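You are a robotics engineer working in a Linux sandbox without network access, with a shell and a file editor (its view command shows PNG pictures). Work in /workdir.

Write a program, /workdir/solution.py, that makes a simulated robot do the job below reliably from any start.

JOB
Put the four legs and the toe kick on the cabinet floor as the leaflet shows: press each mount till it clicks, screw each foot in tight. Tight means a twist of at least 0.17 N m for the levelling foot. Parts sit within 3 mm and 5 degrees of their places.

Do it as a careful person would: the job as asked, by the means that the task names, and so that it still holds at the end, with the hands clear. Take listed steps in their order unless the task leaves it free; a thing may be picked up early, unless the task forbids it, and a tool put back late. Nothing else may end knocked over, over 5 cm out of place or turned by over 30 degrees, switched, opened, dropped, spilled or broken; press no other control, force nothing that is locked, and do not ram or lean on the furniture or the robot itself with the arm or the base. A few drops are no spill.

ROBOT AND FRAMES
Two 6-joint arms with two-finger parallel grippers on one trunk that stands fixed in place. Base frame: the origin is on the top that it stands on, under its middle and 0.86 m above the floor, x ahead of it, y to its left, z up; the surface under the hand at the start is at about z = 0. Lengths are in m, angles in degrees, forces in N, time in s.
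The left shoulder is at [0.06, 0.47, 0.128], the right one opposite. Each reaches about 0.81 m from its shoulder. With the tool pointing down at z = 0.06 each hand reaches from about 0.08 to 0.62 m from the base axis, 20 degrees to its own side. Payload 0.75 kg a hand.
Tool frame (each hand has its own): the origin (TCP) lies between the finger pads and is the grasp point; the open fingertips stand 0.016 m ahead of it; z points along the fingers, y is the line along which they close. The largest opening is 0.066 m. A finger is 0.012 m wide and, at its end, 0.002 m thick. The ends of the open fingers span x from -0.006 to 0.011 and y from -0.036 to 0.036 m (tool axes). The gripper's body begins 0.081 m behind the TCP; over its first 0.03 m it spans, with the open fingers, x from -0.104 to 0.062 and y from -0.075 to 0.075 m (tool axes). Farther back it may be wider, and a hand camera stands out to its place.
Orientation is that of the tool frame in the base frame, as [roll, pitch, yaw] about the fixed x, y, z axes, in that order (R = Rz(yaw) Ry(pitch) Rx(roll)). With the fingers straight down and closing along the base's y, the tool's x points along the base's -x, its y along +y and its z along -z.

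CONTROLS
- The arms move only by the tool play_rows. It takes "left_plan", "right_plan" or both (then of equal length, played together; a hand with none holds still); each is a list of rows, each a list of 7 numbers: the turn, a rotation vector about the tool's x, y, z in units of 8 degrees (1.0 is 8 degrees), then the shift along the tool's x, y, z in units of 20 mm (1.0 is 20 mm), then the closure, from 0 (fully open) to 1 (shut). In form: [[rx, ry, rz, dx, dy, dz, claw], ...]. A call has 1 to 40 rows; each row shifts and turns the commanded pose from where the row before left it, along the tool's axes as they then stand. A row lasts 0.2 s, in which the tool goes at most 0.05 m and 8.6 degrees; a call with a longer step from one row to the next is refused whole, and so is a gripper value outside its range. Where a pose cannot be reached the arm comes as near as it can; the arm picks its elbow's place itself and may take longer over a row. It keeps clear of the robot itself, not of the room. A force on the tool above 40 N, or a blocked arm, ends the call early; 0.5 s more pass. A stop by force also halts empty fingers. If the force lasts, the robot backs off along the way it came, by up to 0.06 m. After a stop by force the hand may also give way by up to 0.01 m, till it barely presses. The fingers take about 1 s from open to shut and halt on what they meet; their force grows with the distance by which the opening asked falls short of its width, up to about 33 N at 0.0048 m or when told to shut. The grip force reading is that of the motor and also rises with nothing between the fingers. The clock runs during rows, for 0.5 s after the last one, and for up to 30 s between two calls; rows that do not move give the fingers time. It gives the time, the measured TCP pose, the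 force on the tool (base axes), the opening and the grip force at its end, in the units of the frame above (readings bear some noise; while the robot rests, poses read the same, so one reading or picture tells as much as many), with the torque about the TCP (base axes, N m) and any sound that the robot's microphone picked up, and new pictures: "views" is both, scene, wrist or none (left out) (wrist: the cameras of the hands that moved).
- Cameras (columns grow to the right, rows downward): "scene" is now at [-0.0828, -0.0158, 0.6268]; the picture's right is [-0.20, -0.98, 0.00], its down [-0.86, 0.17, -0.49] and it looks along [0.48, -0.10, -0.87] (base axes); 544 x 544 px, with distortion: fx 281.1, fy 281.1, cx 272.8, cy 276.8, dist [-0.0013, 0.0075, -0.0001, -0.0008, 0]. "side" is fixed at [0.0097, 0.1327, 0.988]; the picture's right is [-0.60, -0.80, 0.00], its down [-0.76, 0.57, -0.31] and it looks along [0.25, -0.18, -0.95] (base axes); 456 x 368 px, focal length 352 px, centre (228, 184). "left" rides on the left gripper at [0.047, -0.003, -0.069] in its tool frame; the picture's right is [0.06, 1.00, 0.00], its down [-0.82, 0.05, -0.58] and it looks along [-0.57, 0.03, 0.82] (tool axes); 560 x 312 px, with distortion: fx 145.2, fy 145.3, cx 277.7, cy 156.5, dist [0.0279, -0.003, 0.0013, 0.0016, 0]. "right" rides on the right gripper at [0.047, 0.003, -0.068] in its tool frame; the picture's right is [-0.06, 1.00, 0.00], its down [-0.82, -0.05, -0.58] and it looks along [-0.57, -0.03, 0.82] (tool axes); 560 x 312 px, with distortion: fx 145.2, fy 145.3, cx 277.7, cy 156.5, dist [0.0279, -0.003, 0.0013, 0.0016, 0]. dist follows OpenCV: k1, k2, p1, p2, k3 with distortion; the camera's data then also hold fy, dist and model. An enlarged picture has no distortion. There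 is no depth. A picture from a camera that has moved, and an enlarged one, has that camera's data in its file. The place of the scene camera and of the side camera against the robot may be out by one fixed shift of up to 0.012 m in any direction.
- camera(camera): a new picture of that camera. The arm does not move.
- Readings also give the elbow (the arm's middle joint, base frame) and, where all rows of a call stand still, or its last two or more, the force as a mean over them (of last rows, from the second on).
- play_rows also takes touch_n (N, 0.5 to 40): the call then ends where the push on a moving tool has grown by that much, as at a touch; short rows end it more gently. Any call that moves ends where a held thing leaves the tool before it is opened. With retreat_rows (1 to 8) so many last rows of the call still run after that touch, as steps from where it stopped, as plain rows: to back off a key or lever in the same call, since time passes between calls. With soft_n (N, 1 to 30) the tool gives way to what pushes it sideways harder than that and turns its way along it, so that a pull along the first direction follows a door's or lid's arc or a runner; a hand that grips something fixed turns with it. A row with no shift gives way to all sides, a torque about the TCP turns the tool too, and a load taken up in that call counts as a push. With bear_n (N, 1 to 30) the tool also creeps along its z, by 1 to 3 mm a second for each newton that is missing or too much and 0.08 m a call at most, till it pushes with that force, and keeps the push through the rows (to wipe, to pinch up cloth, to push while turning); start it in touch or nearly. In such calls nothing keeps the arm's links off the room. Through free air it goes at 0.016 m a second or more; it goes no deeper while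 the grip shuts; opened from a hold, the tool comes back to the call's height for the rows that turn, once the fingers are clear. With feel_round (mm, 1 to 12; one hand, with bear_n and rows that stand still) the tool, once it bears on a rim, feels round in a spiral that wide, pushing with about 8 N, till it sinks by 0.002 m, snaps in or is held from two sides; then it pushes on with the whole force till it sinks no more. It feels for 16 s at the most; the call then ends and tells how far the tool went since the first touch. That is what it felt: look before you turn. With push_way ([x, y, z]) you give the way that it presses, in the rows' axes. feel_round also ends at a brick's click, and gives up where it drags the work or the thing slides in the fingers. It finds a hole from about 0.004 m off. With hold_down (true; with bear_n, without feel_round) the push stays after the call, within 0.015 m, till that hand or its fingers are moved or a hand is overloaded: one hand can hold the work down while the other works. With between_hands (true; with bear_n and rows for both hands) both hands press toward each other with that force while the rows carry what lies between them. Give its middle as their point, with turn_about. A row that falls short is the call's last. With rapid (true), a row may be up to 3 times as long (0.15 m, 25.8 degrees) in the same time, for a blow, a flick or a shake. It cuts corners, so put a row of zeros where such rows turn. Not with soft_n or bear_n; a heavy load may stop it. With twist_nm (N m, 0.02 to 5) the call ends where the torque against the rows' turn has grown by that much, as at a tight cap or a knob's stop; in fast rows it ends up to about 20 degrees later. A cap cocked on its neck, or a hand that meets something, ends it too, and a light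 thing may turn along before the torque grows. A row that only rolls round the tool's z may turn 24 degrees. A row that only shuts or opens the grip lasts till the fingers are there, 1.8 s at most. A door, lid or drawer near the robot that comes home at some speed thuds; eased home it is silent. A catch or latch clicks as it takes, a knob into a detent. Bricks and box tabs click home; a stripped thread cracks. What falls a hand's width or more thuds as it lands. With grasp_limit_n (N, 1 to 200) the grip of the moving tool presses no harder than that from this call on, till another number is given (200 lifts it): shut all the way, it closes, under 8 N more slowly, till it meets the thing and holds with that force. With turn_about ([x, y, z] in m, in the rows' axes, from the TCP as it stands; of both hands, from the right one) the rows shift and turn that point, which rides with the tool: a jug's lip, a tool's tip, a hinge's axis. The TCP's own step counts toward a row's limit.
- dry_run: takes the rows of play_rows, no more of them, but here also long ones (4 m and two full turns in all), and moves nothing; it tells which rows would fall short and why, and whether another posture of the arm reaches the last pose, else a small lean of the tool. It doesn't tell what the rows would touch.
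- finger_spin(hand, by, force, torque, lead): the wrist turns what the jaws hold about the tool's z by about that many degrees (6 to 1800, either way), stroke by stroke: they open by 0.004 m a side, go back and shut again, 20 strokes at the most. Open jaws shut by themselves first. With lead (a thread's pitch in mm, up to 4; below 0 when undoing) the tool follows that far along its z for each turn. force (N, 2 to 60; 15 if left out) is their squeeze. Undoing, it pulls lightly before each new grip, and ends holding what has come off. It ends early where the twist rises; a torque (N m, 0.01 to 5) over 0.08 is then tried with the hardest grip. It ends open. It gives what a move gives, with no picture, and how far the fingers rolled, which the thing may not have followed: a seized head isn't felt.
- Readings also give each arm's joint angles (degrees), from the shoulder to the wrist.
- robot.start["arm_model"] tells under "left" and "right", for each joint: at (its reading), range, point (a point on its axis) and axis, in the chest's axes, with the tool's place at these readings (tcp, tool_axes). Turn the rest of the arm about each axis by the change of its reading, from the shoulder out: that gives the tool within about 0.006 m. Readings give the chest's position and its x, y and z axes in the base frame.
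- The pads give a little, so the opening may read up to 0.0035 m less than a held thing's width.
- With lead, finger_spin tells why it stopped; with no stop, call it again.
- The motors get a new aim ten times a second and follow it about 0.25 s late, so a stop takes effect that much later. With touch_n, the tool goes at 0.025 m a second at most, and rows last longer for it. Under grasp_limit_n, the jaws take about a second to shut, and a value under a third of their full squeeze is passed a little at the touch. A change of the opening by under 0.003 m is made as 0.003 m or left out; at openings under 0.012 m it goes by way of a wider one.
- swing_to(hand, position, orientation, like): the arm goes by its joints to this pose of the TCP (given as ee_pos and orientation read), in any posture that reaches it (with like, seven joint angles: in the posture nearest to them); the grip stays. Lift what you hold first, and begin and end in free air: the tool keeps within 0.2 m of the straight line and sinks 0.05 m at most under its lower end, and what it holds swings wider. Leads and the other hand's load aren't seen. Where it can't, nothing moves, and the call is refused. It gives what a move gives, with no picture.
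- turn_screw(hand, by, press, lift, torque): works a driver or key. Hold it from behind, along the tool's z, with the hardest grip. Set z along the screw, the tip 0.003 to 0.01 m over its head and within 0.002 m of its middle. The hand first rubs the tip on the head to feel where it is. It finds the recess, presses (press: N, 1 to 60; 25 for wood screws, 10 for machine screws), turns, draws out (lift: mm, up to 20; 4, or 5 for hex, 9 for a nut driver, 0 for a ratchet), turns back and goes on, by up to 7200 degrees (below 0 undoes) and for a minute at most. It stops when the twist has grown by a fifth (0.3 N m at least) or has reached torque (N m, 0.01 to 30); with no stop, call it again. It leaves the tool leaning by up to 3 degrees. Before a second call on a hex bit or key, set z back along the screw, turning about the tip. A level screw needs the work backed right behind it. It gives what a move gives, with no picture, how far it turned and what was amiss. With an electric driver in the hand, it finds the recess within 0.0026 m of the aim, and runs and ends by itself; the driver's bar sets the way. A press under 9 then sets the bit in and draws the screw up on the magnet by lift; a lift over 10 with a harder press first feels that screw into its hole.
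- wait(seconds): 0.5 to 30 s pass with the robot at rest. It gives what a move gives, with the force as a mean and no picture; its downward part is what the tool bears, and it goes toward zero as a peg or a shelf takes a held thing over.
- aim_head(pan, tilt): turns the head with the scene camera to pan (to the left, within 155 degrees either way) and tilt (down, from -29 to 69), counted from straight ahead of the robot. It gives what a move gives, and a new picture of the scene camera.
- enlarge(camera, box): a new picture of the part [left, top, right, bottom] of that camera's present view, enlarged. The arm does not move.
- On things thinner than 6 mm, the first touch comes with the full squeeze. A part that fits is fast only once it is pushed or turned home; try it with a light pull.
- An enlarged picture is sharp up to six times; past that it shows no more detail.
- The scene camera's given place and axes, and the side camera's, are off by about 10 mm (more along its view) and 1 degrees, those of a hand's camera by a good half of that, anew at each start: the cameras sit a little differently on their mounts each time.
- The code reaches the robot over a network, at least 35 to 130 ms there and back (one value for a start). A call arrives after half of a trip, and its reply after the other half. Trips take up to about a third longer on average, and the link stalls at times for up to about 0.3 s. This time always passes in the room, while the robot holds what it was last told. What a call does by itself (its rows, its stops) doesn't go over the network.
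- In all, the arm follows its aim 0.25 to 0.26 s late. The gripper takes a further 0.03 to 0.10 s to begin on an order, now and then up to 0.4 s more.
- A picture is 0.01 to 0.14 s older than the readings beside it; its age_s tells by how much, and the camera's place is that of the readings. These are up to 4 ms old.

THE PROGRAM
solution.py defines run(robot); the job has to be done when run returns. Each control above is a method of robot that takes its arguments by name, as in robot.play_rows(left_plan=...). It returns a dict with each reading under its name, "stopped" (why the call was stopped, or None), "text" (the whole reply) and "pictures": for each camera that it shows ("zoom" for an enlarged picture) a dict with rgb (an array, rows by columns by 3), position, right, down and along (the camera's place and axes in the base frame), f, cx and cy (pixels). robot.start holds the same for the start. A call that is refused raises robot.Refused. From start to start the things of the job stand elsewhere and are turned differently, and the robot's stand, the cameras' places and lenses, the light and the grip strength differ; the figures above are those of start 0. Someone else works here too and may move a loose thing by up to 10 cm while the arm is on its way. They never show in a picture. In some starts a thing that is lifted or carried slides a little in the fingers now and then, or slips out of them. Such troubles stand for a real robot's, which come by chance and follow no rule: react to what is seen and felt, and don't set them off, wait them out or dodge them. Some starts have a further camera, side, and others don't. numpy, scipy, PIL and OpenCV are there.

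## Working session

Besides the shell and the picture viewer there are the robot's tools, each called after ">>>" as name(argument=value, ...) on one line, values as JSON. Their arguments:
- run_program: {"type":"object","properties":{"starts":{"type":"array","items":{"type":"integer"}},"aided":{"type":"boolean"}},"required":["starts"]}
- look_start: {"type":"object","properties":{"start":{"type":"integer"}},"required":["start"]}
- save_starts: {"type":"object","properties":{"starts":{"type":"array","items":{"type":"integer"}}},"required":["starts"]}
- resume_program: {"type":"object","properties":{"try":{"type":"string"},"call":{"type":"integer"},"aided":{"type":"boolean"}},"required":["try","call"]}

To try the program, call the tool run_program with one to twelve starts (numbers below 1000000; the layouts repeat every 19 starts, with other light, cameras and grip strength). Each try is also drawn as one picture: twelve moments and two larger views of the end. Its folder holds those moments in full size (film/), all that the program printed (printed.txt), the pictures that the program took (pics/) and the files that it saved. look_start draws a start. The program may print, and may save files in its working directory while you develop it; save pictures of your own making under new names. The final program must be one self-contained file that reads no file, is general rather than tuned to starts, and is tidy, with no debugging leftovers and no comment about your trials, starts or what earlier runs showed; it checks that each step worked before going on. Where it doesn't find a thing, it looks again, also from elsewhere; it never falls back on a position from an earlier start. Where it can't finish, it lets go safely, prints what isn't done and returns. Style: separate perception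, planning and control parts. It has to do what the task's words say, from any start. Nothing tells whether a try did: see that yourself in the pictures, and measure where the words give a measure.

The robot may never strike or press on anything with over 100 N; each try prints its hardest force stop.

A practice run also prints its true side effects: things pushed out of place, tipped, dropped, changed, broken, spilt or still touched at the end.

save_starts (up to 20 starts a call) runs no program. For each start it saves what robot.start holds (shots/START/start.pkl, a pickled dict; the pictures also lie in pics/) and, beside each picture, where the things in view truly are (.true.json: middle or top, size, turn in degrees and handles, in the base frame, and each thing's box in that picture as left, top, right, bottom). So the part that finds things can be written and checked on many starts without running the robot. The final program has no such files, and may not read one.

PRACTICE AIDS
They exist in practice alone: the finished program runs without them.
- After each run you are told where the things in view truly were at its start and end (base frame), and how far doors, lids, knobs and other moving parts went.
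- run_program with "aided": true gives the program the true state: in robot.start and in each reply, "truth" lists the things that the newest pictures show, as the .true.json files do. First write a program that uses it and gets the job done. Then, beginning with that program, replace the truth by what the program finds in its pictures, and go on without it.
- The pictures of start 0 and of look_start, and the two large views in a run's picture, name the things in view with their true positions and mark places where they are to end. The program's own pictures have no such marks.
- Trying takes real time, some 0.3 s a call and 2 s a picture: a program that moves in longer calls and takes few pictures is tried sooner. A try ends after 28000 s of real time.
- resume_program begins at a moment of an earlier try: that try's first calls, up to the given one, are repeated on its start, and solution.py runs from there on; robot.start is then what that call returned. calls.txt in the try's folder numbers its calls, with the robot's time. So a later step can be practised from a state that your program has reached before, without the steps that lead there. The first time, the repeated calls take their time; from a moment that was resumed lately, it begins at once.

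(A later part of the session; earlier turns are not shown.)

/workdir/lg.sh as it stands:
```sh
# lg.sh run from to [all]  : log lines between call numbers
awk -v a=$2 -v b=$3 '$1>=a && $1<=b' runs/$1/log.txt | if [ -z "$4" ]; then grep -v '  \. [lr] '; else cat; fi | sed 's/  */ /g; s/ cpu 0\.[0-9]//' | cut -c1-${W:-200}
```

```bash
cd /workdir && grep -h HUNT runs/03[24]_*/log.txt | sed 's/  */ /g' | cut -c1-170; python final.py 034_start28; W=170 sh lg.sh 034_start28 440 600 | grep -v "lacks\|SEAT\|from_head\|panel\|relax\|grip\|withdraw\|foot@"
```

```text
 168 219.9 HUNT mount share 0.90/123 at [133.3 235.6 26.9] tilt 42.1 d [-2.5 0.7 0.7] cpu 1.4 TRUE [154. 236. 25.] tilt 42 yaw 138.0 err [-20.7 -0.4 1.9]
 134 182.4 HUNT mount share 0.92/123 at [259.3 294.6 22.2] tilt 27.3 d [-1.2 0.5 1.4] cpu 4.1 TRUE [276. 295. 20.] tilt 27 yaw -69.0 err [-16.7 -0.4 2.2]
 907 1126.3 HUNT foot share 0.84/98 at [504.3 212. 23.1] tilt 70.2 d [ 6.2 -0.4 -3.4] cpu 2.0 TRUE [520. 214. 23.] tilt 71 yaw 150.0 err [-15.7 -2. 0.1]
 932 1178.7 HUNT foot share 0.76/90 at [298. 183.4 30.9] tilt 49.3 d [-1.5 -1.5 -2.7] cpu 3.7 TRUE [314. 184. 31.] tilt 50 yaw -166.0 err [-16. -0.6 -0.1]
 173 230.3 HUNT mount share 0.92/112 at [208.5 370.2 23.1] tilt 36.2 d [ 2.4 5.7 -4.3] cpu 3.7 TRUE [220. 362. 23.] tilt 36 yaw -172.0 err [-11.5 8.2 0.1]
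 137 195.2 HUNT mount share 0.81/92 at [ 199.5 -110.4 23.3] tilt 112.7 d [-0.1 0.4 -2.5] cpu 2.0 TRUE [ 183. -118. 25.] tilt 111 yaw 50.0 err [16.5 7.6 -1.7]
 225 327.2 HUNT mount share 0.94/127 at [258.2 333.7 34.3] tilt 27.1 d [-1.5 1.2 -0.7] cpu 2.7 TRUE [246. 327. 34.] tilt 27 yaw 25.0 err [12.2 6.7 0.3]
1036 1438.7 HUNT foot share 0.67/46 at [292.3 -55.7 79.4] tilt 13.6 d [-38. 6.9 29.2] cpu 12.4 TRUE [264. -57. 114.] tilt 0 yaw -99.0 err [ 28.3 1.3 -34.6]
1104 1559.4 HUNT foot share 0.84/99 at [527.9 363.2 37.4] tilt 5.9 d [-8.7 -3. 6.5] cpu 1.9 TRUE [516. 355. 39.] tilt 6 yaw -78.0 err [11.9 8.2 -1.6]
 867 1045.2 HUNT foot share 0.83/93 at [464.2 326.5 16.4] tilt 49.4 d [-0. 1.7 -1.3] cpu 2.0 TRUE [464. 330. 17.] tilt 50 yaw 123.0 err [ 0.2 -3.5 -0.6]
 881 1065.8 HUNT foot share 0.81/91 at [464. 326.4 16.1] tilt 49.4 d [-0.1 1.5 -1.6] cpu 1.9 TRUE [464. 330. 17.] tilt 50 yaw 123.0 err [-0. -3.6 -0.9]
 139 204.8 HUNT mount share 0.95/127 at [ 148.5 -233.3 34.7] tilt 27.5 d [ 0. -0.5 -0.2] cpu 1.9 TRUE [ 155. -253. 34.] tilt 27 yaw -100.0 err [-6.5 19.7 0.7]
 181 251.4 HUNT mount share 0.95/128 at [ 273.8 -236.6 34.2] tilt 27.7 d [ 0.3 -0.8 -0.7] cpu 4.3 TRUE [ 280. -257. 34.] tilt 27 yaw 50.0 err [-6.2 20.4 0.2]
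 706 917.3 HUNT foot share 0.83/98 at [ 498.3 -261.6 14.2] tilt 49.6 d [ 1.3 -2.1 -4.6] cpu 1.8 TRUE [ 506. -282. 17.] tilt 50 yaw 16.0 err [-7.7 20.4 -2.8]
 824 1095.9 HUNT foot share 0.79/94 at [442.5 359.2 17.5] tilt 49.3 d [ 2. 0.5 -0.3] cpu 1.8 TRUE [452. 338. 17.] tilt 50 yaw -4.0 err [-9.5 21.2 0.5]
 223 309.1 HUNT mount share 0.93/125 at [ 396.3 -213.1 33. ] tilt 27.5 d [ 0.2 -0.9 -1.8] cpu 1.8 TRUE [ 406. -207. 34.] tilt 27 yaw -80.0 err [-9.7 -6.1 -1. ]
 263 357.3 HUNT mount share 0.77/98 at [344.9 330.4 32.4] tilt 34.8 d [-0.7 1. -2.4] cpu 2.0 TRUE [352. 335. 34.] tilt 27 yaw -121.0 err [-7.1 -4.6 -1.6]
 279 382.4 HUNT mount share 0.76/97 at [345. 330.7 32.2] tilt 34.8 d [-0.8 1.2 -2.6] cpu 2.2 TRUE [352. 335. 34.] tilt 27 yaw -121.0 err [-7. -4.3 -1.8]
 466 591.1 HUNT tube share 0.98/132 at [579. 233.5 43. ] tilt 36.5 d [-1.3 -0.4 2.9] cpu 1.4 TRUE [586. 240. 40.] tilt 37 yaw -65.0 err [-7. -6.5 3. ]
 897 1136.8 HUNT foot share 0.81/96 at [492.1 380.9 16. ] tilt 49.5 d [-1.3 1.1 -1.5] cpu 2.1 TRUE [499. 386. 17.] tilt 50 yaw 138.0 err [-6.9 -5.1 -1. ]
 91 134.2 HUNT mount share 0.93/127 at [ 360.9 -313.2 34.8] tilt 27.3 d [ 0.6 -0. 0.1] cpu 1.4 TRUE [ 361. -307. 34.] tilt 27 yaw -60.0 err [-0.1 -6.2 0.8]
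 129 181.4 HUNT mount share 0.97/131 at [195. 152.7 21. ] tilt 27.2 d [0.1 0.5 0.1] cpu 2.2 TRUE [196. 159. 20.] tilt 27 yaw 99.0 err [-1. -6.3 1. ]
 168 227.3 HUNT mount share 0.93/122 at [292.4 272.8 24.5] tilt 37.8 d [-0.1 0.5 0.4] cpu 1.3 TRUE [294. 280. 24.] tilt 37 yaw -168.0 err [-1.6 -7.2 0.5]
 834 993.7 HUNT foot share 0.80/93 at [ 507.7 -185.6 19.4] tilt 58.8 d [-0.5 0.7 -1.3] cpu 2.3 TRUE [ 520. -195. 20.] tilt 59 yaw -159.0 err [-12.3 9.4 -0.6]
 858 1045.0 HUNT foot share 0.80/94 at [ 266.4 -146.7 30.9] tilt 49.0 d [ 1.9 -11.6 1.5] cpu 10.4 TRUE [ 278. -156. 31.] tilt 50 yaw -94.0 err [-11.6 9.3 -0.1]
 820 1012.3 HUNT foot share 0.78/92 at [442.8 325. 16. ] tilt 49.1 d [-0.5 1.8 -1.7] cpu 2.1 TRUE [464. 331. 17.] tilt 50 yaw 123.0 err [-21.2 -6. -1. ]
 97 151.4 HUNT mount share 0.95/128 at [ 143.5 -246.9 34.8] tilt 27.3 d [0.6 0.3 0. ] cpu 2.1 TRUE [ 155. -253. 34.] tilt 27 yaw -100.0 err [-11.5 6.1 0.8]
 182 250.2 HUNT mount share 0.77/103 at [ 268.2 -252.2 32.4] tilt 36.0 d [ 0.4 -0.8 -2.4] cpu 2.0 TRUE [ 280. -257. 34.] tilt 27 yaw 50.0 err [-11.8 4.8 -1.6]
 173 223.6 HUNT mount share 0.77/102 at [262.2 290.7 33.9] tilt 35.5 d [ 0.7 0.4 -1. ] cpu 3.5 TRUE [258. 292. 34.] tilt 27 yaw -9.0 err [ 4.2 -1.3 -0.1]
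 784 982.6 HUNT foot share 0.81/84 at [ 452.3 -253.5 36.8] tilt 161.2 d [2.8 0.2 1.2] cpu 3.1 TRUE [ 448. -252. 37.] tilt 163 yaw 77.0 err [ 4.3 -1.5 -0.2]
 812 1045.5 HUNT foot share 0.61/64 at [ 321. -189. 38.3] tilt 90.5 d [-6.7 -0.8 -1.2] cpu 13.3 TRUE [ 319. -191. 40.] tilt 90 yaw -152.0 err [ 2. 2. -1.7]
 826 1087.0 HUNT foot share 0.80/92 at [ 322.8 -192. 39.9] tilt 89.2 d [ 0.9 -0.9 -0.3] cpu 2.9 TRUE [ 319. -191. 40.] tilt 90 yaw -152.0 err [ 3.8 -1. -0.1]
 850 1136.1 HUNT foot share 0.77/90 at [ 325.9 -186.1 30.6] tilt 49.4 d [-1.3 0.1 0.4] cpu 2.0 TRUE [ 321. -184. 31.] tilt 50 yaw 138.0 err [ 4.9 -2.1 -0.4]
 233 350.9 HUNT mount share 0.92/125 at [ 406.1 -220.9 32.6] tilt 27.6 d [ 1.3 -0.7 -2.2] cpu 2.0 TRUE [ 406. -207. 34.] tilt 27 yaw -80.0 err [ 0.1 -13.9 -1.4]
 274 401.2 HUNT mount share 0.76/97 at [355.6 323. 32.4] tilt 34.8 d [-0.3 1.4 -2.5] cpu 2.1 TRUE [352. 335. 34.] tilt 27 yaw -121.0 err [ 3.6 -12. -1.6]
 464 611.2 HUNT tube share 0.93/127 at [589.2 225.9 40.8] tilt 36.9 d [ 15.7 5.9 -11. ] cpu 1.5 TRUE [586. 240. 40.] tilt 38 yaw -65.0 err [ 3.2 -14.1 0.8]
 787 1007.4 HUNT foot share 0.76/90 at [389.4 270.6 29.7] tilt 48.9 d [ 0.6 1.4 -1.9] cpu 2.0 TRUE [386. 283. 31.] tilt 49 yaw -3.0 err [ 3.4 -12.4 -1.3]
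 887 1160.7 HUNT foot share 0.82/98 at [503. 373.4 16.8] tilt 49.9 d [ 1.8 4.6 -2.7] cpu 2.2 TRUE [499. 386. 17.] tilt 50 yaw 138.0 err [ 4. -12.6 -0.2]
 130 178.2 HUNT mount share 0.82/111 at [275.9 281.8 21. ] tilt 26.0 d [ 0.2 0.1 -0.3] cpu 6.8 TRUE [276. 295. 20.] tilt 27 yaw -69.0 err [ -0.1 -13.2 1. ]
 781 988.9 HUNT foot share 0.78/88 at [521.5 199.9 21.6] tilt 60.5 d [ 8.1 -2.1 -5.5] cpu 2.7 TRUE [520. 213. 20.] tilt 58 yaw 161.0 err [ 1.5 -13.1 1.6]
 805 1040.4 HUNT foot share 0.79/94 at [296.1 169.8 31.1] tilt 48.5 d [-1. -2.5 0.1] cpu 1.9 TRUE [295. 183. 31.] tilt 49 yaw -172.0 err [ 1.1 -13.2 0.1]
 144 200.5 HUNT mount share 0.85/94 at [192.2 -99.8 22.7] tilt 113.1 d [-1.1 0. -3.1] cpu 2.0 TRUE [ 183. -118. 25.] tilt 111 yaw 50.0 err [ 9.2 18.2 -2.3]
 160 246.5 HUNT mount share 0.80/90 at [ 192.6 -100.1 23.2] tilt 111.6 d [-0.5 -0.3 -2.6] cpu 1.3 TRUE [ 183. -118. 25.] tilt 111 yaw 50.0 err [ 9.6 17.9 -1.8]
 253 385.4 HUNT mount share 0.79/93 at [254.4 344.9 38.4] tilt 109.9 d [-1.5 1.4 -1.3] cpu 2.1 TRUE [248. 328. 40.] tilt 110 yaw 124.0 err [ 6.4 16.9 -1.6]
 277 432.9 HUNT mount share 0.89/122 at [336.8 9.3 55.1] tilt 26.7 d [-0.3 -0.3 3.1] cpu 7.4 TRUE [327. -8. 52.] tilt 27 yaw -126.0 err [ 9.8 17.3 3.1]
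1106 1503.9 HUNT foot share 0.78/92 at [498.4 383.5 37.5] tilt 5.4 d [-10. -5. 6.9] cpu 1.4 TRUE [492. 366. 39.] tilt 6 yaw -33.0 err [ 6.4 17.5 -1.5]
1138 1555.7 HUNT foot share 0.86/9 at [540.7 404.7 18.4] tilt 137.5 d [22.1 6.1 -3.9] cpu 3.1 TRUE [491. 368. 42.] tilt 24 yaw -38.0 err [ 49.7 36.7 -23.6]
1154 1596.3 HUNT foot share 0.80/95 at [498.1 385.4 39.7] tilt 23.7 d [-20.4 -13.1 17.1] cpu 5.9 TRUE [491. 368. 42.] tilt 24 yaw -38.0 err [ 7.1 17.4 -2.3]
 134 188.4 HUNT mount share 0.90/121 at [272.7 307.5 21.4] tilt 27.4 d [-0.2 1.2 0.5] cpu 6.1 TRUE [276. 295. 20.] tilt 27 yaw -69.0 err [-3.3 12.5 1.4]
 793 998.4 HUNT foot share 0.81/93 at [518.2 226.9 21.4] tilt 60.5 d [-1.2 -3.8 -0.9] cpu 3.5 TRUE [520. 214. 20.] tilt 61 yaw 159.0 err [-1.8 12.9 1.4]
 821 1054.0 HUNT foot share 0.81/97 at [294.4 193.9 30.1] tilt 47.9 d [-0.1 -3.3 -0. ] cpu 2.0 TRUE [296. 181. 31.] tilt 49 yaw -175.0 err [-1.6 12.9 -0.9]
 155 217.3 HUNT mount share 0.82/95 at [ 177.9 -131.6 23.9] tilt 111.2 d [ 0.6 -0.3 -1.7] cpu 2.0 TRUE [ 183. -118. 25.] tilt 111 yaw 50.0 err [ -5.1 -13.6 -1.1]
 171 261.5 HUNT mount share 0.83/95 at [ 177.7 -131.4 23.6] tilt 111.5 d [ 0.4 -0.1 -2.1] cpu 1.2 TRUE [ 183. -118. 25.] tilt 111 yaw 50.0 err [ -5.3 -13.4 -1.4]
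 262 387.9 HUNT mount share 0.92/124 at [242. 312.6 33.2] tilt 27.2 d [-0.3 1.7 -1.8] cpu 2.1 TRUE [245. 326. 34.] tilt 27 yaw 27.0 err [ -3. -13.4 -0.8]
1116 1461.8 HUNT foot share 0.79/93 at [480.9 353.3 38.1] tilt 4.9 d [-10.1 -5. 8.2] cpu 4.0 TRUE [485. 369. 39.] tilt 5 yaw -7.0 err [ -4.1 -15.7 -0.9]
034_start28 1196 h0 1/-1/0° 1/0/0° 1/0/0° | h1 1/-1/0° 0/0/0° 0/0/0° | h2 0/-1/0° 0/0/0° 0/0/0° | h3 1/-1/0° 1/0/0° 1/0/0° | kick z0 0° dyaw 0
 456 594.6 LOC in_hand tube share 0.87/85 at [217.6 52.4 78.4] tilt 0.6 d [-0.2 -0.6 0.3] 0.3° TRUE [216. 65. 78.] tilt 0 yaw -13.0 err [ 1.6 -12.6 0.4]
 456 594.6 let_go right 0.0516 
 459 598.7 check_seat right tube0 
 461 598.7 LOC at_placed tube share 0.83/90 at [218.1 53.4 77.8] tilt 0.5 d [ 0.1 -0.4 -0.8] 0.4° TRUE [216. 65. 78.] tilt 0 yaw -13.0 err [ 2.1 -11.6 -0.2]
 461 598.7 == STEP tube home 7 placed 7
 461 598.7 pick [tube@[574. 220. 52.]/46°] [tube1] 
 461 598.7 plan pick Move(4.3 left [588.1 222.6 77. ]/9°/175 52 [tube@[574. 220. 52.]/46° tube@[16. 0. 24.]/129°])
 461 598.7 plan end_view Move(1.0 left [584.5 229.1 184. ]/31°/-64 None None)
 464 611.2 HUNT tube share 0.93/127 at [589.2 225.9 40.8] tilt 36.9 d [ 15.7 5.9 -11. ] cpu 1.5 TRUE [586. 240. 40.] tilt 38 yaw -65.0 err [ 3.2 -14.1 0.8]
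 464 611.2 plan pick Move(4.0 left [599.3 225.9 68.3]/13°/178 52 [tube@[589. 226. 41.]/36° tube@[16. 0. 24.]/129°])
 466 619.1 LOC at_loose tube share 0.92/119 at [589.9 225.9 37.9] tilt 39.4 d [ 0.7 0. -2.9] 2.5° TRUE [586. 240. 40.] tilt 38 yaw -65.0 err [ 3.9 -14.1 -2.1]
 466 619.1 plan pick Move(4.2 left [601.2 226.4 64.9]/10°/177 52 [tube@[590. 226. 38.]/39° tube@[16. 0. 24.]/129°])
 468 621.3 LOC at_loose tube share 0.84/102 at [589.7 225.7 40.3] tilt 38.9 d [-0.2 -0.2 2.4] 0.5° TRUE [586. 240. 40.] tilt 38 yaw -65.0 err [ 3.7 -14.3 0.3]
 468 621.3 close_in left [601. 226.1 67.3]/10°/177 
 468 621.3 approach [601. 226.1 67.3]/10°/177 [-0.006, 0.002, 0.034] 3 0.002332 
 473 626.8 work_loose left tube@[592. 227. 40.]/38° 
 476 629.7 LOC in_hand tube share 0.56/51 at [588.3 228.8 89.6] tilt 38.8 d [-1.3 1. -5.1] 1.0° TRUE [589. 242. 85.] tilt 34 yaw -65.0 err [ -0.7 -13.2 4.6]
 476 629.7 LOC in_hand tube share 0.82/79 at [593.2 227.5 84.9] tilt 34.8 d [ 3.7 -0.4 -9.8] 5.0° TRUE [589. 242. 85.] tilt 34 yaw -65.0 err [ 4.2 -14.5 -0.1]
 476 629.7 == STEP tube home 7 placed 7
 476 629.7 deliver left [tube1] 
 476 629.7 plan put Move(1.8 left [404.8 40.2 112.6]/45°/-152 52 tube1)
 476 629.7 insert left Move(1.8 left [404.8 40.2 112.6]/45°/-152 52 tube1) 
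 476 629.7 line_up left tube1 [404.8 40.2 112.6]/45°/-152 
 479 636.2 LOC at_placed mount share 0.82/75 at [417.9 47.2 40.6] tilt 0.4 d [0.4 0.3 0.1] 0.4° TRUE [416. 61. 40.] tilt 0 yaw -58.0 err [ 1.9 -13.8 0.6]
 480 636.2 LOC in_hand tube share 0.77/74 at [437. 10.2 122.1] tilt 1.2 d [-0.1 -0.1 0. ] 0.2° TRUE [435. 24. 121.] tilt 2 yaw -29.0 err [ 2. -13.8 1.1]
 482 638.7 LOC in_hand tube share 0.77/74 at [415.7 48. 107.8] tilt 1.3 d [-0.4 -0.1 0.1] 0.3° TRUE [414. 62. 107.] tilt 2 yaw -29.0 err [ 1.7 -14. 0.8]
 482 638.7 approach [406. 40.5 137.6]/44°/-152 [0.0, 0.0, 0.012] 2 0.0006 
 488 644.8 press [406. 40.5 112.6]/44°/-152 27 [0.418, 0.047, 0.078] 
 499 654.4 LOC in_hand tube share 0.66/52 at [413.1 46. 88.1] tilt 1.1 d [3.1 1.6 1.8] 4.7° TRUE [412. 60. 88.] tilt 6 yaw -29.0 err [ 1.1 -14. 0.1]
 499 654.4 LOC in_hand tube share 0.75/60 at [414.5 46.6 87.8] tilt 3.1 d [4.5 2.2 1.5] 7.0° TRUE [412. 60. 88.] tilt 6 yaw -29.0 err [ 2.5 -13.4 -0.2]
 499 654.4 let_go left 0.0516 
 502 659.0 check_seat left tube1 
 504 659.0 LOC at_placed tube share 0.60/70 at [415.8 47. 87.1] tilt 2.4 d [-2.3 -0.3 -0.7] 2.4° TRUE [413. 60. 88.] tilt 5 yaw -29.0 err [ 2.8 -13. -0.9]
 504 659.0 LOC at_placed tube share 0.54/63 at [417.6 47.8 86.3] tilt 0.5 d [-0.5 0.5 -1.5] 0.4° TRUE [413. 60. 88.] tilt 5 yaw -29.0 err [ 4.6 -12.2 -1.7]
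 504 659.0 == STEP tube home 7 placed 8
 504 659.0 press_home tube1 
 504 659.0 plan from_above Move(0.7 left [417.6 48.3 145.6]/0°/-136 22 None)
 505 662.4 check_seat left tube1 
 507 662.4 LOC at_placed tube share 0.94/98 at [414.1 45.9 88.2] tilt 4.0 d [-4.8 -1.3 2. ] 4.0° TRUE [413. 60. 88.] tilt 5 yaw -29.0 err [ 1.1 -14.1 0.2]
 509 665.4 close_in left [411.8 47. 147.3]/0°/-136 0.02 
 509 665.4 approach [411.8 47. 147.3]/0°/-136 [-0.0, -0.0, 0.02] 3 0.001731 
 514 670.2 press [411.8 47. 111.9]/0°/-136 30 [0.41, 0.045, 0.147] 
 533 690.6 check_seat left tube1 
 535 690.6 LOC at_placed tube share 0.96/102 at [415.4 46.4 86.7] tilt 3.5 d [-3.4 -1.1 -1.2] 3.5° TRUE [413. 61. 86.] tilt 4 yaw -27.0 err [ 2.4 -14.6 0.7]
 535 690.6 !! TROUBLE the tube does not go down
 535 690.6 back_off 
 537 693.0 take_stock tube 
 547 698.8 toe kick@[498. 45. 54.]/1° q 0.99 TRUE [512. 60. 54.] tilt 0 yaw -90.0 err [ 1. -14.7 -0. ]
 547 698.8 == STEP tube home 7 placed 8
 547 698.8 press_home tube1 
 547 698.8 plan from_above Move(1.3 left [410.6 46. 146.6]/0°/133 22 None)
 548 706.9 check_seat left tube1 
 550 706.9 LOC at_placed tube share 0.97/105 at [415.1 47.4 86.4] tilt 3.4 d [-3.2 -0.6 -0.5] 3.4° TRUE [413. 61. 86.] tilt 4 yaw -27.0 err [ 2.1 -13.6 0.4]
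 552 710.0 close_in left [413.4 44.6 145.6]/0°/133 0.02 
 552 710.0 approach [413.4 44.6 145.6]/0°/133 [-0.0, 0.0, 0.02] 3 0.001777 
 555 712.9 press [413.4 44.6 112. ]/0°/133 30 [0.412, 0.046, 0.146] 
 578 737.1 check_seat left tube1 
 580 737.1 LOC at_placed tube share 0.89/94 at [415.9 48.4 79.2] tilt 1.9 d [-2.3 0.2 -7.2] 1.8° TRUE [414. 61. 78.] tilt 2 yaw -38.0 err [ 1.9 -12.6 1.2]
 580 737.1 take_stock toe kick 
 590 743.2 toe kick@[498. 45. 54.]/1° q 0.99 TRUE [512. 60. 54.] tilt 0 yaw -90.0 err [ 0.9 -14.8 -0. ]
 590 743.2 == STEP toe kick home 8 placed 8
 590 743.2 pick [toe kick@[498. 45. 54.]/1°] [toe kick0] 
 590 743.2 plan pick Move(6.8 left [534.5 50.5 90.1]/29°/-91 34 [toe kick@[498. 45. 54.]/1° toe kick@[-13. 37. 34.]/149°]) cpu 1.8
 593 754.5 LOC at_loose toe kick share 0.84/300 at [499.9 45.4 52.3] tilt 0.6 d [ 1.5 0.1 -1.3] 0.6° TRUE [512. 60. 54.] tilt 0 yaw -90.0 err [ 2.4 -14.7 -1.6]
 593 754.5 plan pick Move(6.2 left [536.6 50.6 88.2]/29°/-90 34 [toe kick@[500. 45. 52.]/0° toe kick@[-13. 37. 34.]/149°]) cpu 1.2
 596 757.5 LOC at_loose toe kick share 0.80/275 at [499.8 45.4 52.2] tilt 0.6 d [-0.1 -0. -0.1] 0.6° TRUE [512. 60. 54.] tilt 0 yaw -90.0 err [ 2.3 -14.7 -1.7]
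 596 757.5 close_in left [536.5 50.6 88.1]/29°/-90 
 596 757.5 approach [536.5 50.6 88.1]/29°/-90 [-0.0, 0.017, 0.03] 3 0.0025 
```

```bash
cd /workdir && grep -c "insert .*tube" runs/03[124]_*/log.txt | awk -F: '{s+=$2} END {print "tube inserts",s}'; grep  "press_home\|straighten" runs/03[124]_*/log.txt | sed 's/  */ /g' | cut -c1-120; grep -h "insert .*tube" runs/03[124]_*/log.txt | sed 's/.*\]\/\([0-9]*\)°.*/\1/' | sort -n | uniq -c | tr '\n' ';'; echo; W=170 sh lg.sh 034_start28 486 499 all
```

```text
tube inserts 123
runs/031_start15/log.txt: 947 1204.3 press_home tube3 
runs/032_start1/log.txt: 791 1023.6 straighten right foot0 -2.88 
runs/032_start15/log.txt: 885 1095.2 straighten left foot3 -2.88 
runs/032_start4/log.txt: 733 862.6 straighten right foot2 -2.88 
runs/032_start9/log.txt: 511 643.0 press_home tube1 
runs/032_start9/log.txt: 779 959.3 straighten left foot3 -2.88 
runs/034_start21/log.txt: 590 697.5 straighten right foot0 -2.88 
runs/034_start22/log.txt: 815 967.0 straighten right foot2 -2.88 
runs/034_start24/log.txt: 805 991.0 straighten right foot3 -2.88 
runs/034_start28/log.txt: 504 659.0 press_home tube1 
runs/034_start28/log.txt: 547 698.8 press_home tube1 
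runs/034_start28/log.txt:1000 1321.2 straighten left foot3 -2.88 
     88 0;     26 1;      1 2;      1 9;      3 10;      1 19;      1 45;      2 49;
 486 642.9 . l 2 [406.9 40.4 137. ] 45.1° q6 -98 F [-1.9 5. -0.1] tz 0.02 gap 27.9 
 487 643.8 . l 2 [406.4 41.2 135.4] 45.1° q6 -98 F [ 5.5 -10.2 -0.3] tz -0.01 gap 27.9 
 488 644.8 . l 2 [406.1 39.9 136.5] 45.0° q6 -98 F [ 3. -4.5 -1.8] tz 0.04 gap 27.9 
 488 644.8 press [406. 40.5 112.6]/44°/-152 27 [0.418, 0.047, 0.078] 
 489 645.7 . l 2 [404.5 40.4 133.1] 45.0° q6 -98 F [ 0. -1.5 4.8] tz 0.01 gap 27.9 
 490 646.7 . l 2 [404.6 39.6 132.1] 45.4° q6 -98 F [ 1.5 -7.5 9.7] tz 0.02 gap 27.9 
 491 647.7 . l 2 [401.4 38.5 128.8] 43.7° q6 -99 F [ 1.8 -4.3 12.7] tz -0.01 gap 27.9 
 492 648.6 . l 2 [401.8 38.6 127.6] 43.6° q6 -99 F [ 2.4 -7.8 15.3] tz 0.04 gap 27.9 
 493 649.6 . l 2 [401.7 38.9 127.2] 43.5° q6 -99 F [ 3.2 -8.3 15.4] tz 0.02 gap 27.9 
 494 650.5 . l 2 [399.9 39. 123.8] 41.5° q6 -99 F [ 3.1 -7. 19.7] tz -0.04 gap 27.9 
 495 651.5 . l 2 [399.8 39. 123.7] 41.5° q6 -99 F [ 3. -7.1 22. ] tz 0.0 gap 27.9 
 496 652.5 . l 2 [399.7 39. 122. ] 40.5° q6 -100 F [ 2.1 -1.2 25.6] tz -0.1 gap 27.9 
 497 653.4 . l 2 [399.8 39. 121.7] 40.4° q6 -100 F [ 5.6 -8.6 28. ] tz 0.01 gap 27.9 
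 497 653.4 relax 
 498 654.4 . l 2 [399.9 39.4 121.9] 40.4° q6 -100 F [-0.9 4.6 -1.5] tz 0.0 gap 27.9 
 499 654.4 LOC in_hand tube share 0.66/52 at [413.1 46. 88.1] tilt 1.1 d [3.1 1.6 1.8] 4.7° TRUE [412. 60. 88.] tilt 6 yaw -29.0 err [ 1.1 -14. 0.1]
 499 654.4 LOC in_hand tube share 0.75/60 at [414.5 46.6 87.8] tilt 3.1 d [4.5 2.2 1.5] 7.0° TRUE [412. 60. 88.] tilt 6 yaw -29.0 err [ 2.5 -13.4 -0.2]
 499 654.4 let_go left 0.0516 
 499 654.4 relax 
```

```bash
cd /workdir && W=260 sh lg.sh 034_start37 138 185 all | grep -v "lacks\|SEAT\|from_head\|panel\|relax\|foot@\|tube@" | head -60;  W=200 sh lg.sh 034_start22 416 423 all | grep -v "lacks\|SEAT\|from_head\|panel\|relax\|foot@\|tube@"; W=200 sh lg.sh 034_start56 111 114 all; cat src/30*
```

```text
 138 183.5 . l 1 [391.5 188.7 57.6] 0.2° q6 -39 F [-1.7 1.6 -1.2] tz 0.1 gap 61.8 
 138 183.5 withdraw left [0.0, -0.0, 0.055] 
 139 185.5 . l 7 [393.4 188. 113.2] 0.3° q6 -39 F [ 0.6 1.5 -4.4] tz -0.03 gap 61.8 
 139 185.5 check_seat left mount1 
 141 185.5 LOC at_placed mount share 0.94/130 at [390.9 188.3 40.5] tilt 0.2 d [ 0. -0.3 -1.3] 0.2° TRUE [382. 171. 41.] tilt 0 yaw -86.0 err [ 8.9 17.3 -0.5]
 141 185.5 == STEP mount home 2 placed 2
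 141 185.5 pick [mount@[ 193. -100. 26.]/113°] [] 
 141 185.5 plan pick Move(10.0 left [171.9 -97.3 27.8]/43°/170 62 [mount@[ 193. -100. 26.]/113° mount@[-14. 0. 16.]/109°]) cpu 4.9
 141 185.5 plan end_view Move(0.3 right [ 265.3 -100.9 114.1]/24°/-46 None None)
 142 194.9 . l 17 [249.8 440.5 276.8] 3.8° q6 0 F [ 3.4 -2.9 4.3] tz 0.1 gap 61.8 
 143 200.5 . r 25 [ 265.5 -101.1 108.3] 25.7° q6 -76 F [-4.4 -7.9 -0.7] tz -0.11 gap 66.0 
 144 200.5 HUNT mount share 0.85/94 at [192.2 -99.8 22.7] tilt 113.1 d [-1.1 0. -3.1] cpu 2.0 TRUE [ 183. -118. 25.] tilt 111 yaw 50.0 err [ 9.2 18.2 -2.3]
 144 200.5 plan pick Move(11.0 left [170.8 -97.6 24.7]/43°/-10 62 [mount@[ 192. -100. 23.]/113° mount@[14. 0. 16.]/109°]) cpu 5.0
 145 213.2 . r 25 [ 250.5 -402.3 279. ] 2.8° q6 -2 F [3.6 1.6 4.4] tz 0.14 gap 66.0 
 146 221.2 . l 38 [162.9 -92.6 54.6] 43.3° q6 89 F [2.3 9.6 0.5] tz 0.08 gap 61.8 left hand out of reach, approached as far as the arm can
 146 221.2 !! TROUBLE the left arm did not get where it should
 146 221.2 back_off 
 147 222.3 . l 2 [163.1 -92.5 54.8] 43.4° q6 89 F [ 1.4 14.5 0.3] tz 0.03 gap 61.8 
 147 222.3 withdraw left [-0.034, 0.0, 0.036] 
 148 223.1 . l 6 [163.4 -91. 54.9] 43.5° q6 89 F [ 2.5 16.8 0.6] tz 0.03 gap 61.8 left hand out of reach, approached as far as the arm can
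 148 223.1 take_stock mount 
 149 230.2 . l 32 [253.5 439.1 269.9] 2.6° q6 3 F [ 0.6 -0.1 2.7] tz -0.05 gap 61.8 
 158 231.3 toe kick@[504. 90. 53.]/1° q 0.97 TRUE [510. 73. 54.] tilt 0 yaw -89.0 err [ 8.1 17.6 -0.2]
 158 231.3 mount@[ 319. -171. 34.]/0° q 0.82 TRUE [ 308. -189. 35.] tilt 0 yaw -89.0 err [11.4 17.8 -1.4]
 158 231.3 mount@[ 193. -100. 26.]/113° q 0.66 TRUE [ 183. -118. 25.] tilt 111 yaw 50.0 err [10.2 18.1 0.7]
 158 231.3 == STEP mount home 2 placed 2
 158 231.3 pick [mount@[ 193. -100. 26.]/113°] [] 
 158 231.3 plan pick Move(11.2 left [173. -97. 28.8]/33°/171 62 [mount@[ 193. -100. 26.]/113° mount@[-15. 0. 14.]/99°]) cpu 5.4
 158 231.3 plan end_view Move(0.3 right [ 265.2 -101. 114.1]/24°/-46 None None)
 159 246.5 . r 25 [ 268.9 -101.5 110.8] 25.6° q6 -76 F [-5.3 -6.9 -1. ] tz -0.11 gap 66.0 
 160 246.5 HUNT mount share 0.80/90 at [ 192.6 -100.1 23.2] tilt 111.6 d [-0.5 -0.3 -2.6] cpu 1.3 TRUE [ 183. -118. 25.] tilt 111 yaw 50.0 err [ 9.6 17.9 -1.8]
 160 246.5 plan pick Move(11.4 left [173.9 -97.5 27.5]/21°/-7 62 [mount@[ 193. -100. 23.]/111° mount@[16. 0. 11.]/90°]) cpu 3.3
 161 256.9 . r 25 [ 251.3 -403.4 276.4] 2.5° q6 -2 F [3.9 2.3 2.6] tz 0.11 gap 66.0 
 162 264.9 . l 37 [151.9 -93.7 92.1] 22.9° q6 102 F [ 0. 17.9 -1.8] tz 0.15 gap 61.8 
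 163 264.9 LOC at_loose mount share 0.84/96 at [ 192.4 -101. 27.7] tilt 111.3 d [-0.2 -0.9 4.5] 0.6° TRUE [ 183. -118. 25.] tilt 111 yaw 50.0 err [ 9.4 17. 2.7]
 163 264.9 plan pick Move(11.3 left [174. -96.5 32. ]/23°/-8 62 [mount@[ 192. -101. 28.]/111° mount@[16. 0. 11.]/90°]) cpu 3.6
 164 270.7 . l 7 [158.7 -86.7 59.5] 22.4° q6 100 F [ 0.8 -14.5 -0.6] tz -0.11 gap 61.8 
 165 270.7 LOC at_loose mount share 0.83/95 at [ 192. -100.7 26.6] tilt 111.2 d [-0.4 0.3 -1.1] 0.1° TRUE [ 183. -118. 25.] tilt 111 yaw 50.0 err [ 9. 17.3 1.6]
 165 270.7 close_in left [173.6 -96.2 30.9]/23°/-8 
 165 270.7 approach [173.6 -96.2 30.9]/23°/-8 [-0.012, 0.007, 0.032] 3 0.00198 
 166 272.1 . l 3 [167. -93. 58.4] 23.7° q6 99 F [-0.1 9.3 0.4] tz -0.03 gap 61.8 
 167 273.3 . l 3 [168. -92.3 38.4] 22.9° q6 99 F [-0.2 -2. 3. ] tz -0.05 gap 61.8 
 168 274.5 . l 3 [174. -96.6 31.3] 23.3° q6 99 F [-1.9 11.2 0.7] tz 0.07 gap 61.8 
 168 274.5 grip 0 
 169 276.2 . l 1 [174.8 -97.3 31.8] 23.3° q6 99 F [-0.9 6.8 1.5] tz 0.09 gap 38.6 
 169 276.2 work_loose left mount@[ 193. -102. 28.]/111° 
 170 277.4 . l 3 [174.6 -94.4 42.6] 22.5° q6 100 F [-0.8 -0.7 -5.2] tz 0.05 gap 38.6 
 170 277.4 withdraw left [0.0, 0.0, 0.045] 
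 171 279.2 . l 6 [173.8 -94.7 87.8] 22.4° q6 103 F [-0.3 -1.2 -3.8] tz 0.07 gap 38.6 
 172 279.2 LOC in_hand mount share 0.85/87 at [191.6 -98.5 81.6] tilt 110.5 d [-0.5 0.6 -1.6] 0.6° TRUE [ 183. -115. 81.] tilt 110 yaw 52.0 err [ 8.6 16.5 0.6]
 172 279.2 == STEP mount home 2 placed 2
 172 279.2 deliver left [mount2] 
 172 279.2 plan put Move(7.6 left [246.6 327.4 45.6]/20°/60 62 None) cpu 3.4
 172 279.2 set_down left Move(7.6 left [246.6 327.4 45.6]/20°/60 62 None) 
 173 288.6 . l 25 [248.4 326.9 93.3] 19.4° q6 59 F [ 0.4 -0.4 3. ] tz -0.07 gap 38.6 
 174 288.6 LOC in_hand mount share 0.88/91 at [256.8 343. 86.7] tilt 109.3 d [ 0.1 -0. 0. ] 0.1° TRUE [249. 326. 87.] tilt 109 yaw 129.0 err [ 7.8 17. -0.3]
 174 288.6 approach [246.3 327.5 49.6]/20°/60 [0.0, 0.0, 0.04] 3 0.003 
 175 290.0 . l 3 [248.2 327.8 78.2] 20.6° q6 57 F [0.9 0.1 2.5] tz -0.03 gap 38.6 
 176 291.2 . l 3 [245.7 328.1 62.7] 20.1° q6 56 F [1.1 0.1 3.2] tz -0.1 gap 38.6 
 177 292.4 . l 3 [246. 326.9 48.7] 20.0° q6 55 F [ 1.5 -0.7 3.9] tz -0.06 gap 38.6 
 417 467.7 LOC at_loose toe kick share 0.85/273 at [436.1 68.9 53. ] tilt 0.4 d [ 0.7 0.2 -0.7] 0.4° TRUE [462. 60. 54.] tilt 0 yaw -90.0 err [-11.4 8.8 -0.9]
 417 467.7 plan pick Move(1.3 left [472.9 70.6 90.1]/10°/89 34 [toe kick@[436. 69. 53.]/0° toe kick@[ 4. -37. 37.]/169°])
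 418 469.8 . l 5 [470.3 78. 118.7] 9.6° q6 48 F [ 15.2 -13.1 3.6] tz 0.09 gap 33.7 
 420 469.8 LOC at_loose toe kick share 0.85/246 at [436.3 68.9 52.8] tilt 0.5 d [ 0.2 -0. -0.2] 0.5° TRUE [462. 60. 54.] tilt 0 yaw -90.0 err [-11.2 8.8 -1.1]
 420 469.8 close_in left [473.1 70.6 89.8]/10°/89 
 420 469.8 approach [473.1 70.6 89.8]/10°/89 [-0.0, 0.006, 0.034] 3 0.002012 
 421 471.1 . l 2 [471.5 75.3 105.1] 10.2° q6 49 F [12.8 -9.7 3.3] tz 0.06 gap 33.7 
 422 472.2 . l 2 [476.8 72.6 114.3] 10.7° q6 48 F [-4.5 4.8 -0.7] tz 0.03 gap 33.7 
 422 472.2 !! TROUBLE the hand met something on its way
 422 472.2 !! TROUBLE the hand met something on its way
 422 472.2 back_off 
 423 473.1 . l 2 [477.1 72.3 112.3] 10.6° q6 49 F [10.9 -8.9 2.7] tz -0.02 gap 33.7 
 423 473.1 withdraw left [-0.001, 0.009, 0.049] 
 111 158.4 LOC in_hand mount share 0.86/91 at [244.9 250.2 94.9] tilt 0.4 d [-0.7 -0.6 0.1] 0.6° TRUE [247. 265. 96.] tilt 0 yaw -90.0 err [ -2.1 -14.8 -1.1]
 111 158.4 == STEP mount home 1 placed 1
 111 158.4 deliver left [mount1 mount2] 
 111 158.4 plan put Move(0.5 left [377.7 155.5 58.4]/0°/-179 62 mount1)
 111 158.4 insert left Move(0.5 left [377.7 155.5 58.4]/0°/-179 62 mount1) 
 111 158.4 line_up left mount1 [377.7 155.5 58.4]/0°/-179 
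 112 161.5 . l 11 [412.5 154.5 82.4] 0.7° q6 -37 F [-8.5 5.4 -1.1] tz 0.13 gap 37.8 
 114 161.5 LOC at_panel panel share 0.59/36 at [332. 53.9 31.5] tilt 0.0 d [-1. -0.6 -0.5] 0.0° TRUE [338. 70. 23.] tilt 0 yaw -89.0 err [ -6. -16.1 -0.5]
 114 161.5 !! TROUBLE the seat of the mount cannot be made out
 114 161.5 !! TROUBLE the seat of the mount cannot be made out
 114 161.5 !! TROUBLE the seat of the mount cannot be made out
 114 161.5 back_off 
 114 161.5 relax 
# ----------------------------------------------------------------------------
# Kinematics
# ----------------------------------------------------------------------------

SIDES = {'left': -1, 'right': 1}
ELBOW_OFFSET, UPPER_ARM, FOREARM, HAND = 0.05955, 0.3, 0.3, 0.1997
JOINT_LOW = rad([-170, -100, 16, -170, -100, -171])
JOINT_HIGH = rad([170, 68, 170, 170, 123, 171])


class Kinematics:
    """One arm, as its motors read it and, once calibrated, as it truly stands."""

    def __init__(self, side):
        self.shoulder = np.array([0.06, -0.47 * SIDES[side], 0.128])
        self.offsets = np.zeros(6)
        self.shift = np.zeros(3)
        self.camera = self.given_camera = None

    def links(self, joints):
        """Places of elbow and wrist, and the pose of the tool, as the motors read them."""
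        upper = rot_z(joints[0]) @ rot_y(joints[1])
        fore = upper @ rot_y(joints[2])
        hand = fore @ rot_z(joints[3]) @ rot_y(joints[4]) @ rot_z(joints[5])
        elbow = self.shoulder + upper @ [ELBOW_OFFSET, 0, UPPER_ARM]
        wrist = elbow + FOREARM * fore[:, 2]
        return elbow, wrist, frame(hand, wrist + HAND * hand[:, 2])

    def read_pose(self, joints):
        return self.links(joints)[2]

    def read_joints(self, pose, twist=0.0):
        """Joints for a pose as read, with the forearm's twist as near to the given one as can be."""
        wrist = pose[:3, 3] - HAND * pose[:3, 2] - self.shoulder
        upper, bend = np.hypot(ELBOW_OFFSET, UPPER_ARM), np.arctan2(ELBOW_OFFSET, UPPER_ARM)
        cosine = (wrist @ wrist - upper ** 2 - FOREARM ** 2) / (2 * upper * FOREARM)
        if abs(cosine) > 1:
            return None
        elbow = np.arccos(cosine)
        waist = np.arctan2(wrist[1], wrist[0])
        shoulder = (np.arctan2(np.hypot(wrist[0], wrist[1]), wrist[2]) - bend
                    - np.arctan2(FOREARM * np.sin(elbow), upper + FOREARM * cosine))
        rest = (rot_z(waist) @ rot_y(shoulder + elbow + bend)).T @ pose[:3, :3]
        flip = 1 if rest[0, 2] * np.cos(twist) + rest[1, 2] * np.sin(twist) >= 0 else -1
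        return np.array([waist, shoulder, elbow + bend, np.arctan2(flip * rest[1, 2], flip * rest[0, 2]),
                         flip * np.arccos(np.clip(rest[2, 2], -1, 1)),
                         np.arctan2(flip * rest[2, 1], -flip * rest[2, 0])])

    def pose(self, joints):
        return shifted(self.read_pose(joints + self.offsets), self.shift)

    def joints(self, pose, twist=0.0):
        """Joint readings that bring the tool truly to the pose, or None."""
        joints = self.read_joints(shifted(pose, -self.shift), twist)
        if joints is None:
            return None
        joints = joints - self.offsets
        return joints if (joints > JOINT_LOW).all() and (joints < JOINT_HIGH).all() else None

    def calibrate(self, sightings):
        """Fits joint offsets and camera mount to pairs of joints and true camera poses.

        Returns each sighting's miss in metres."""
        spread = np.r_[[0.02] * 3, [0.05] * 3, [0.008] * 3, [0.012] * 3, 0.012, 0.012, 0.002]

        def misses(x):
            mount = twisted(self.given_camera, x[6:12])
            return np.array([difference(shifted(self.read_pose(q + x[:6]), x[12:]) @ mount, seen)
                             for q, seen in sightings]) * [1, 1, 1, 0.2, 0.2, 0.2]

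        best = least_squares(lambda x: np.r_[misses(x).ravel() / 0.0004, x / spread],
                             np.zeros(15), loss='soft_l1', x_scale=spread).x
        miss = norm(misses(best), axis=1)
        self.offsets, self.shift, self.camera = best[:6], best[12:], twisted(self.given_camera, best[6:12])
        return miss
```

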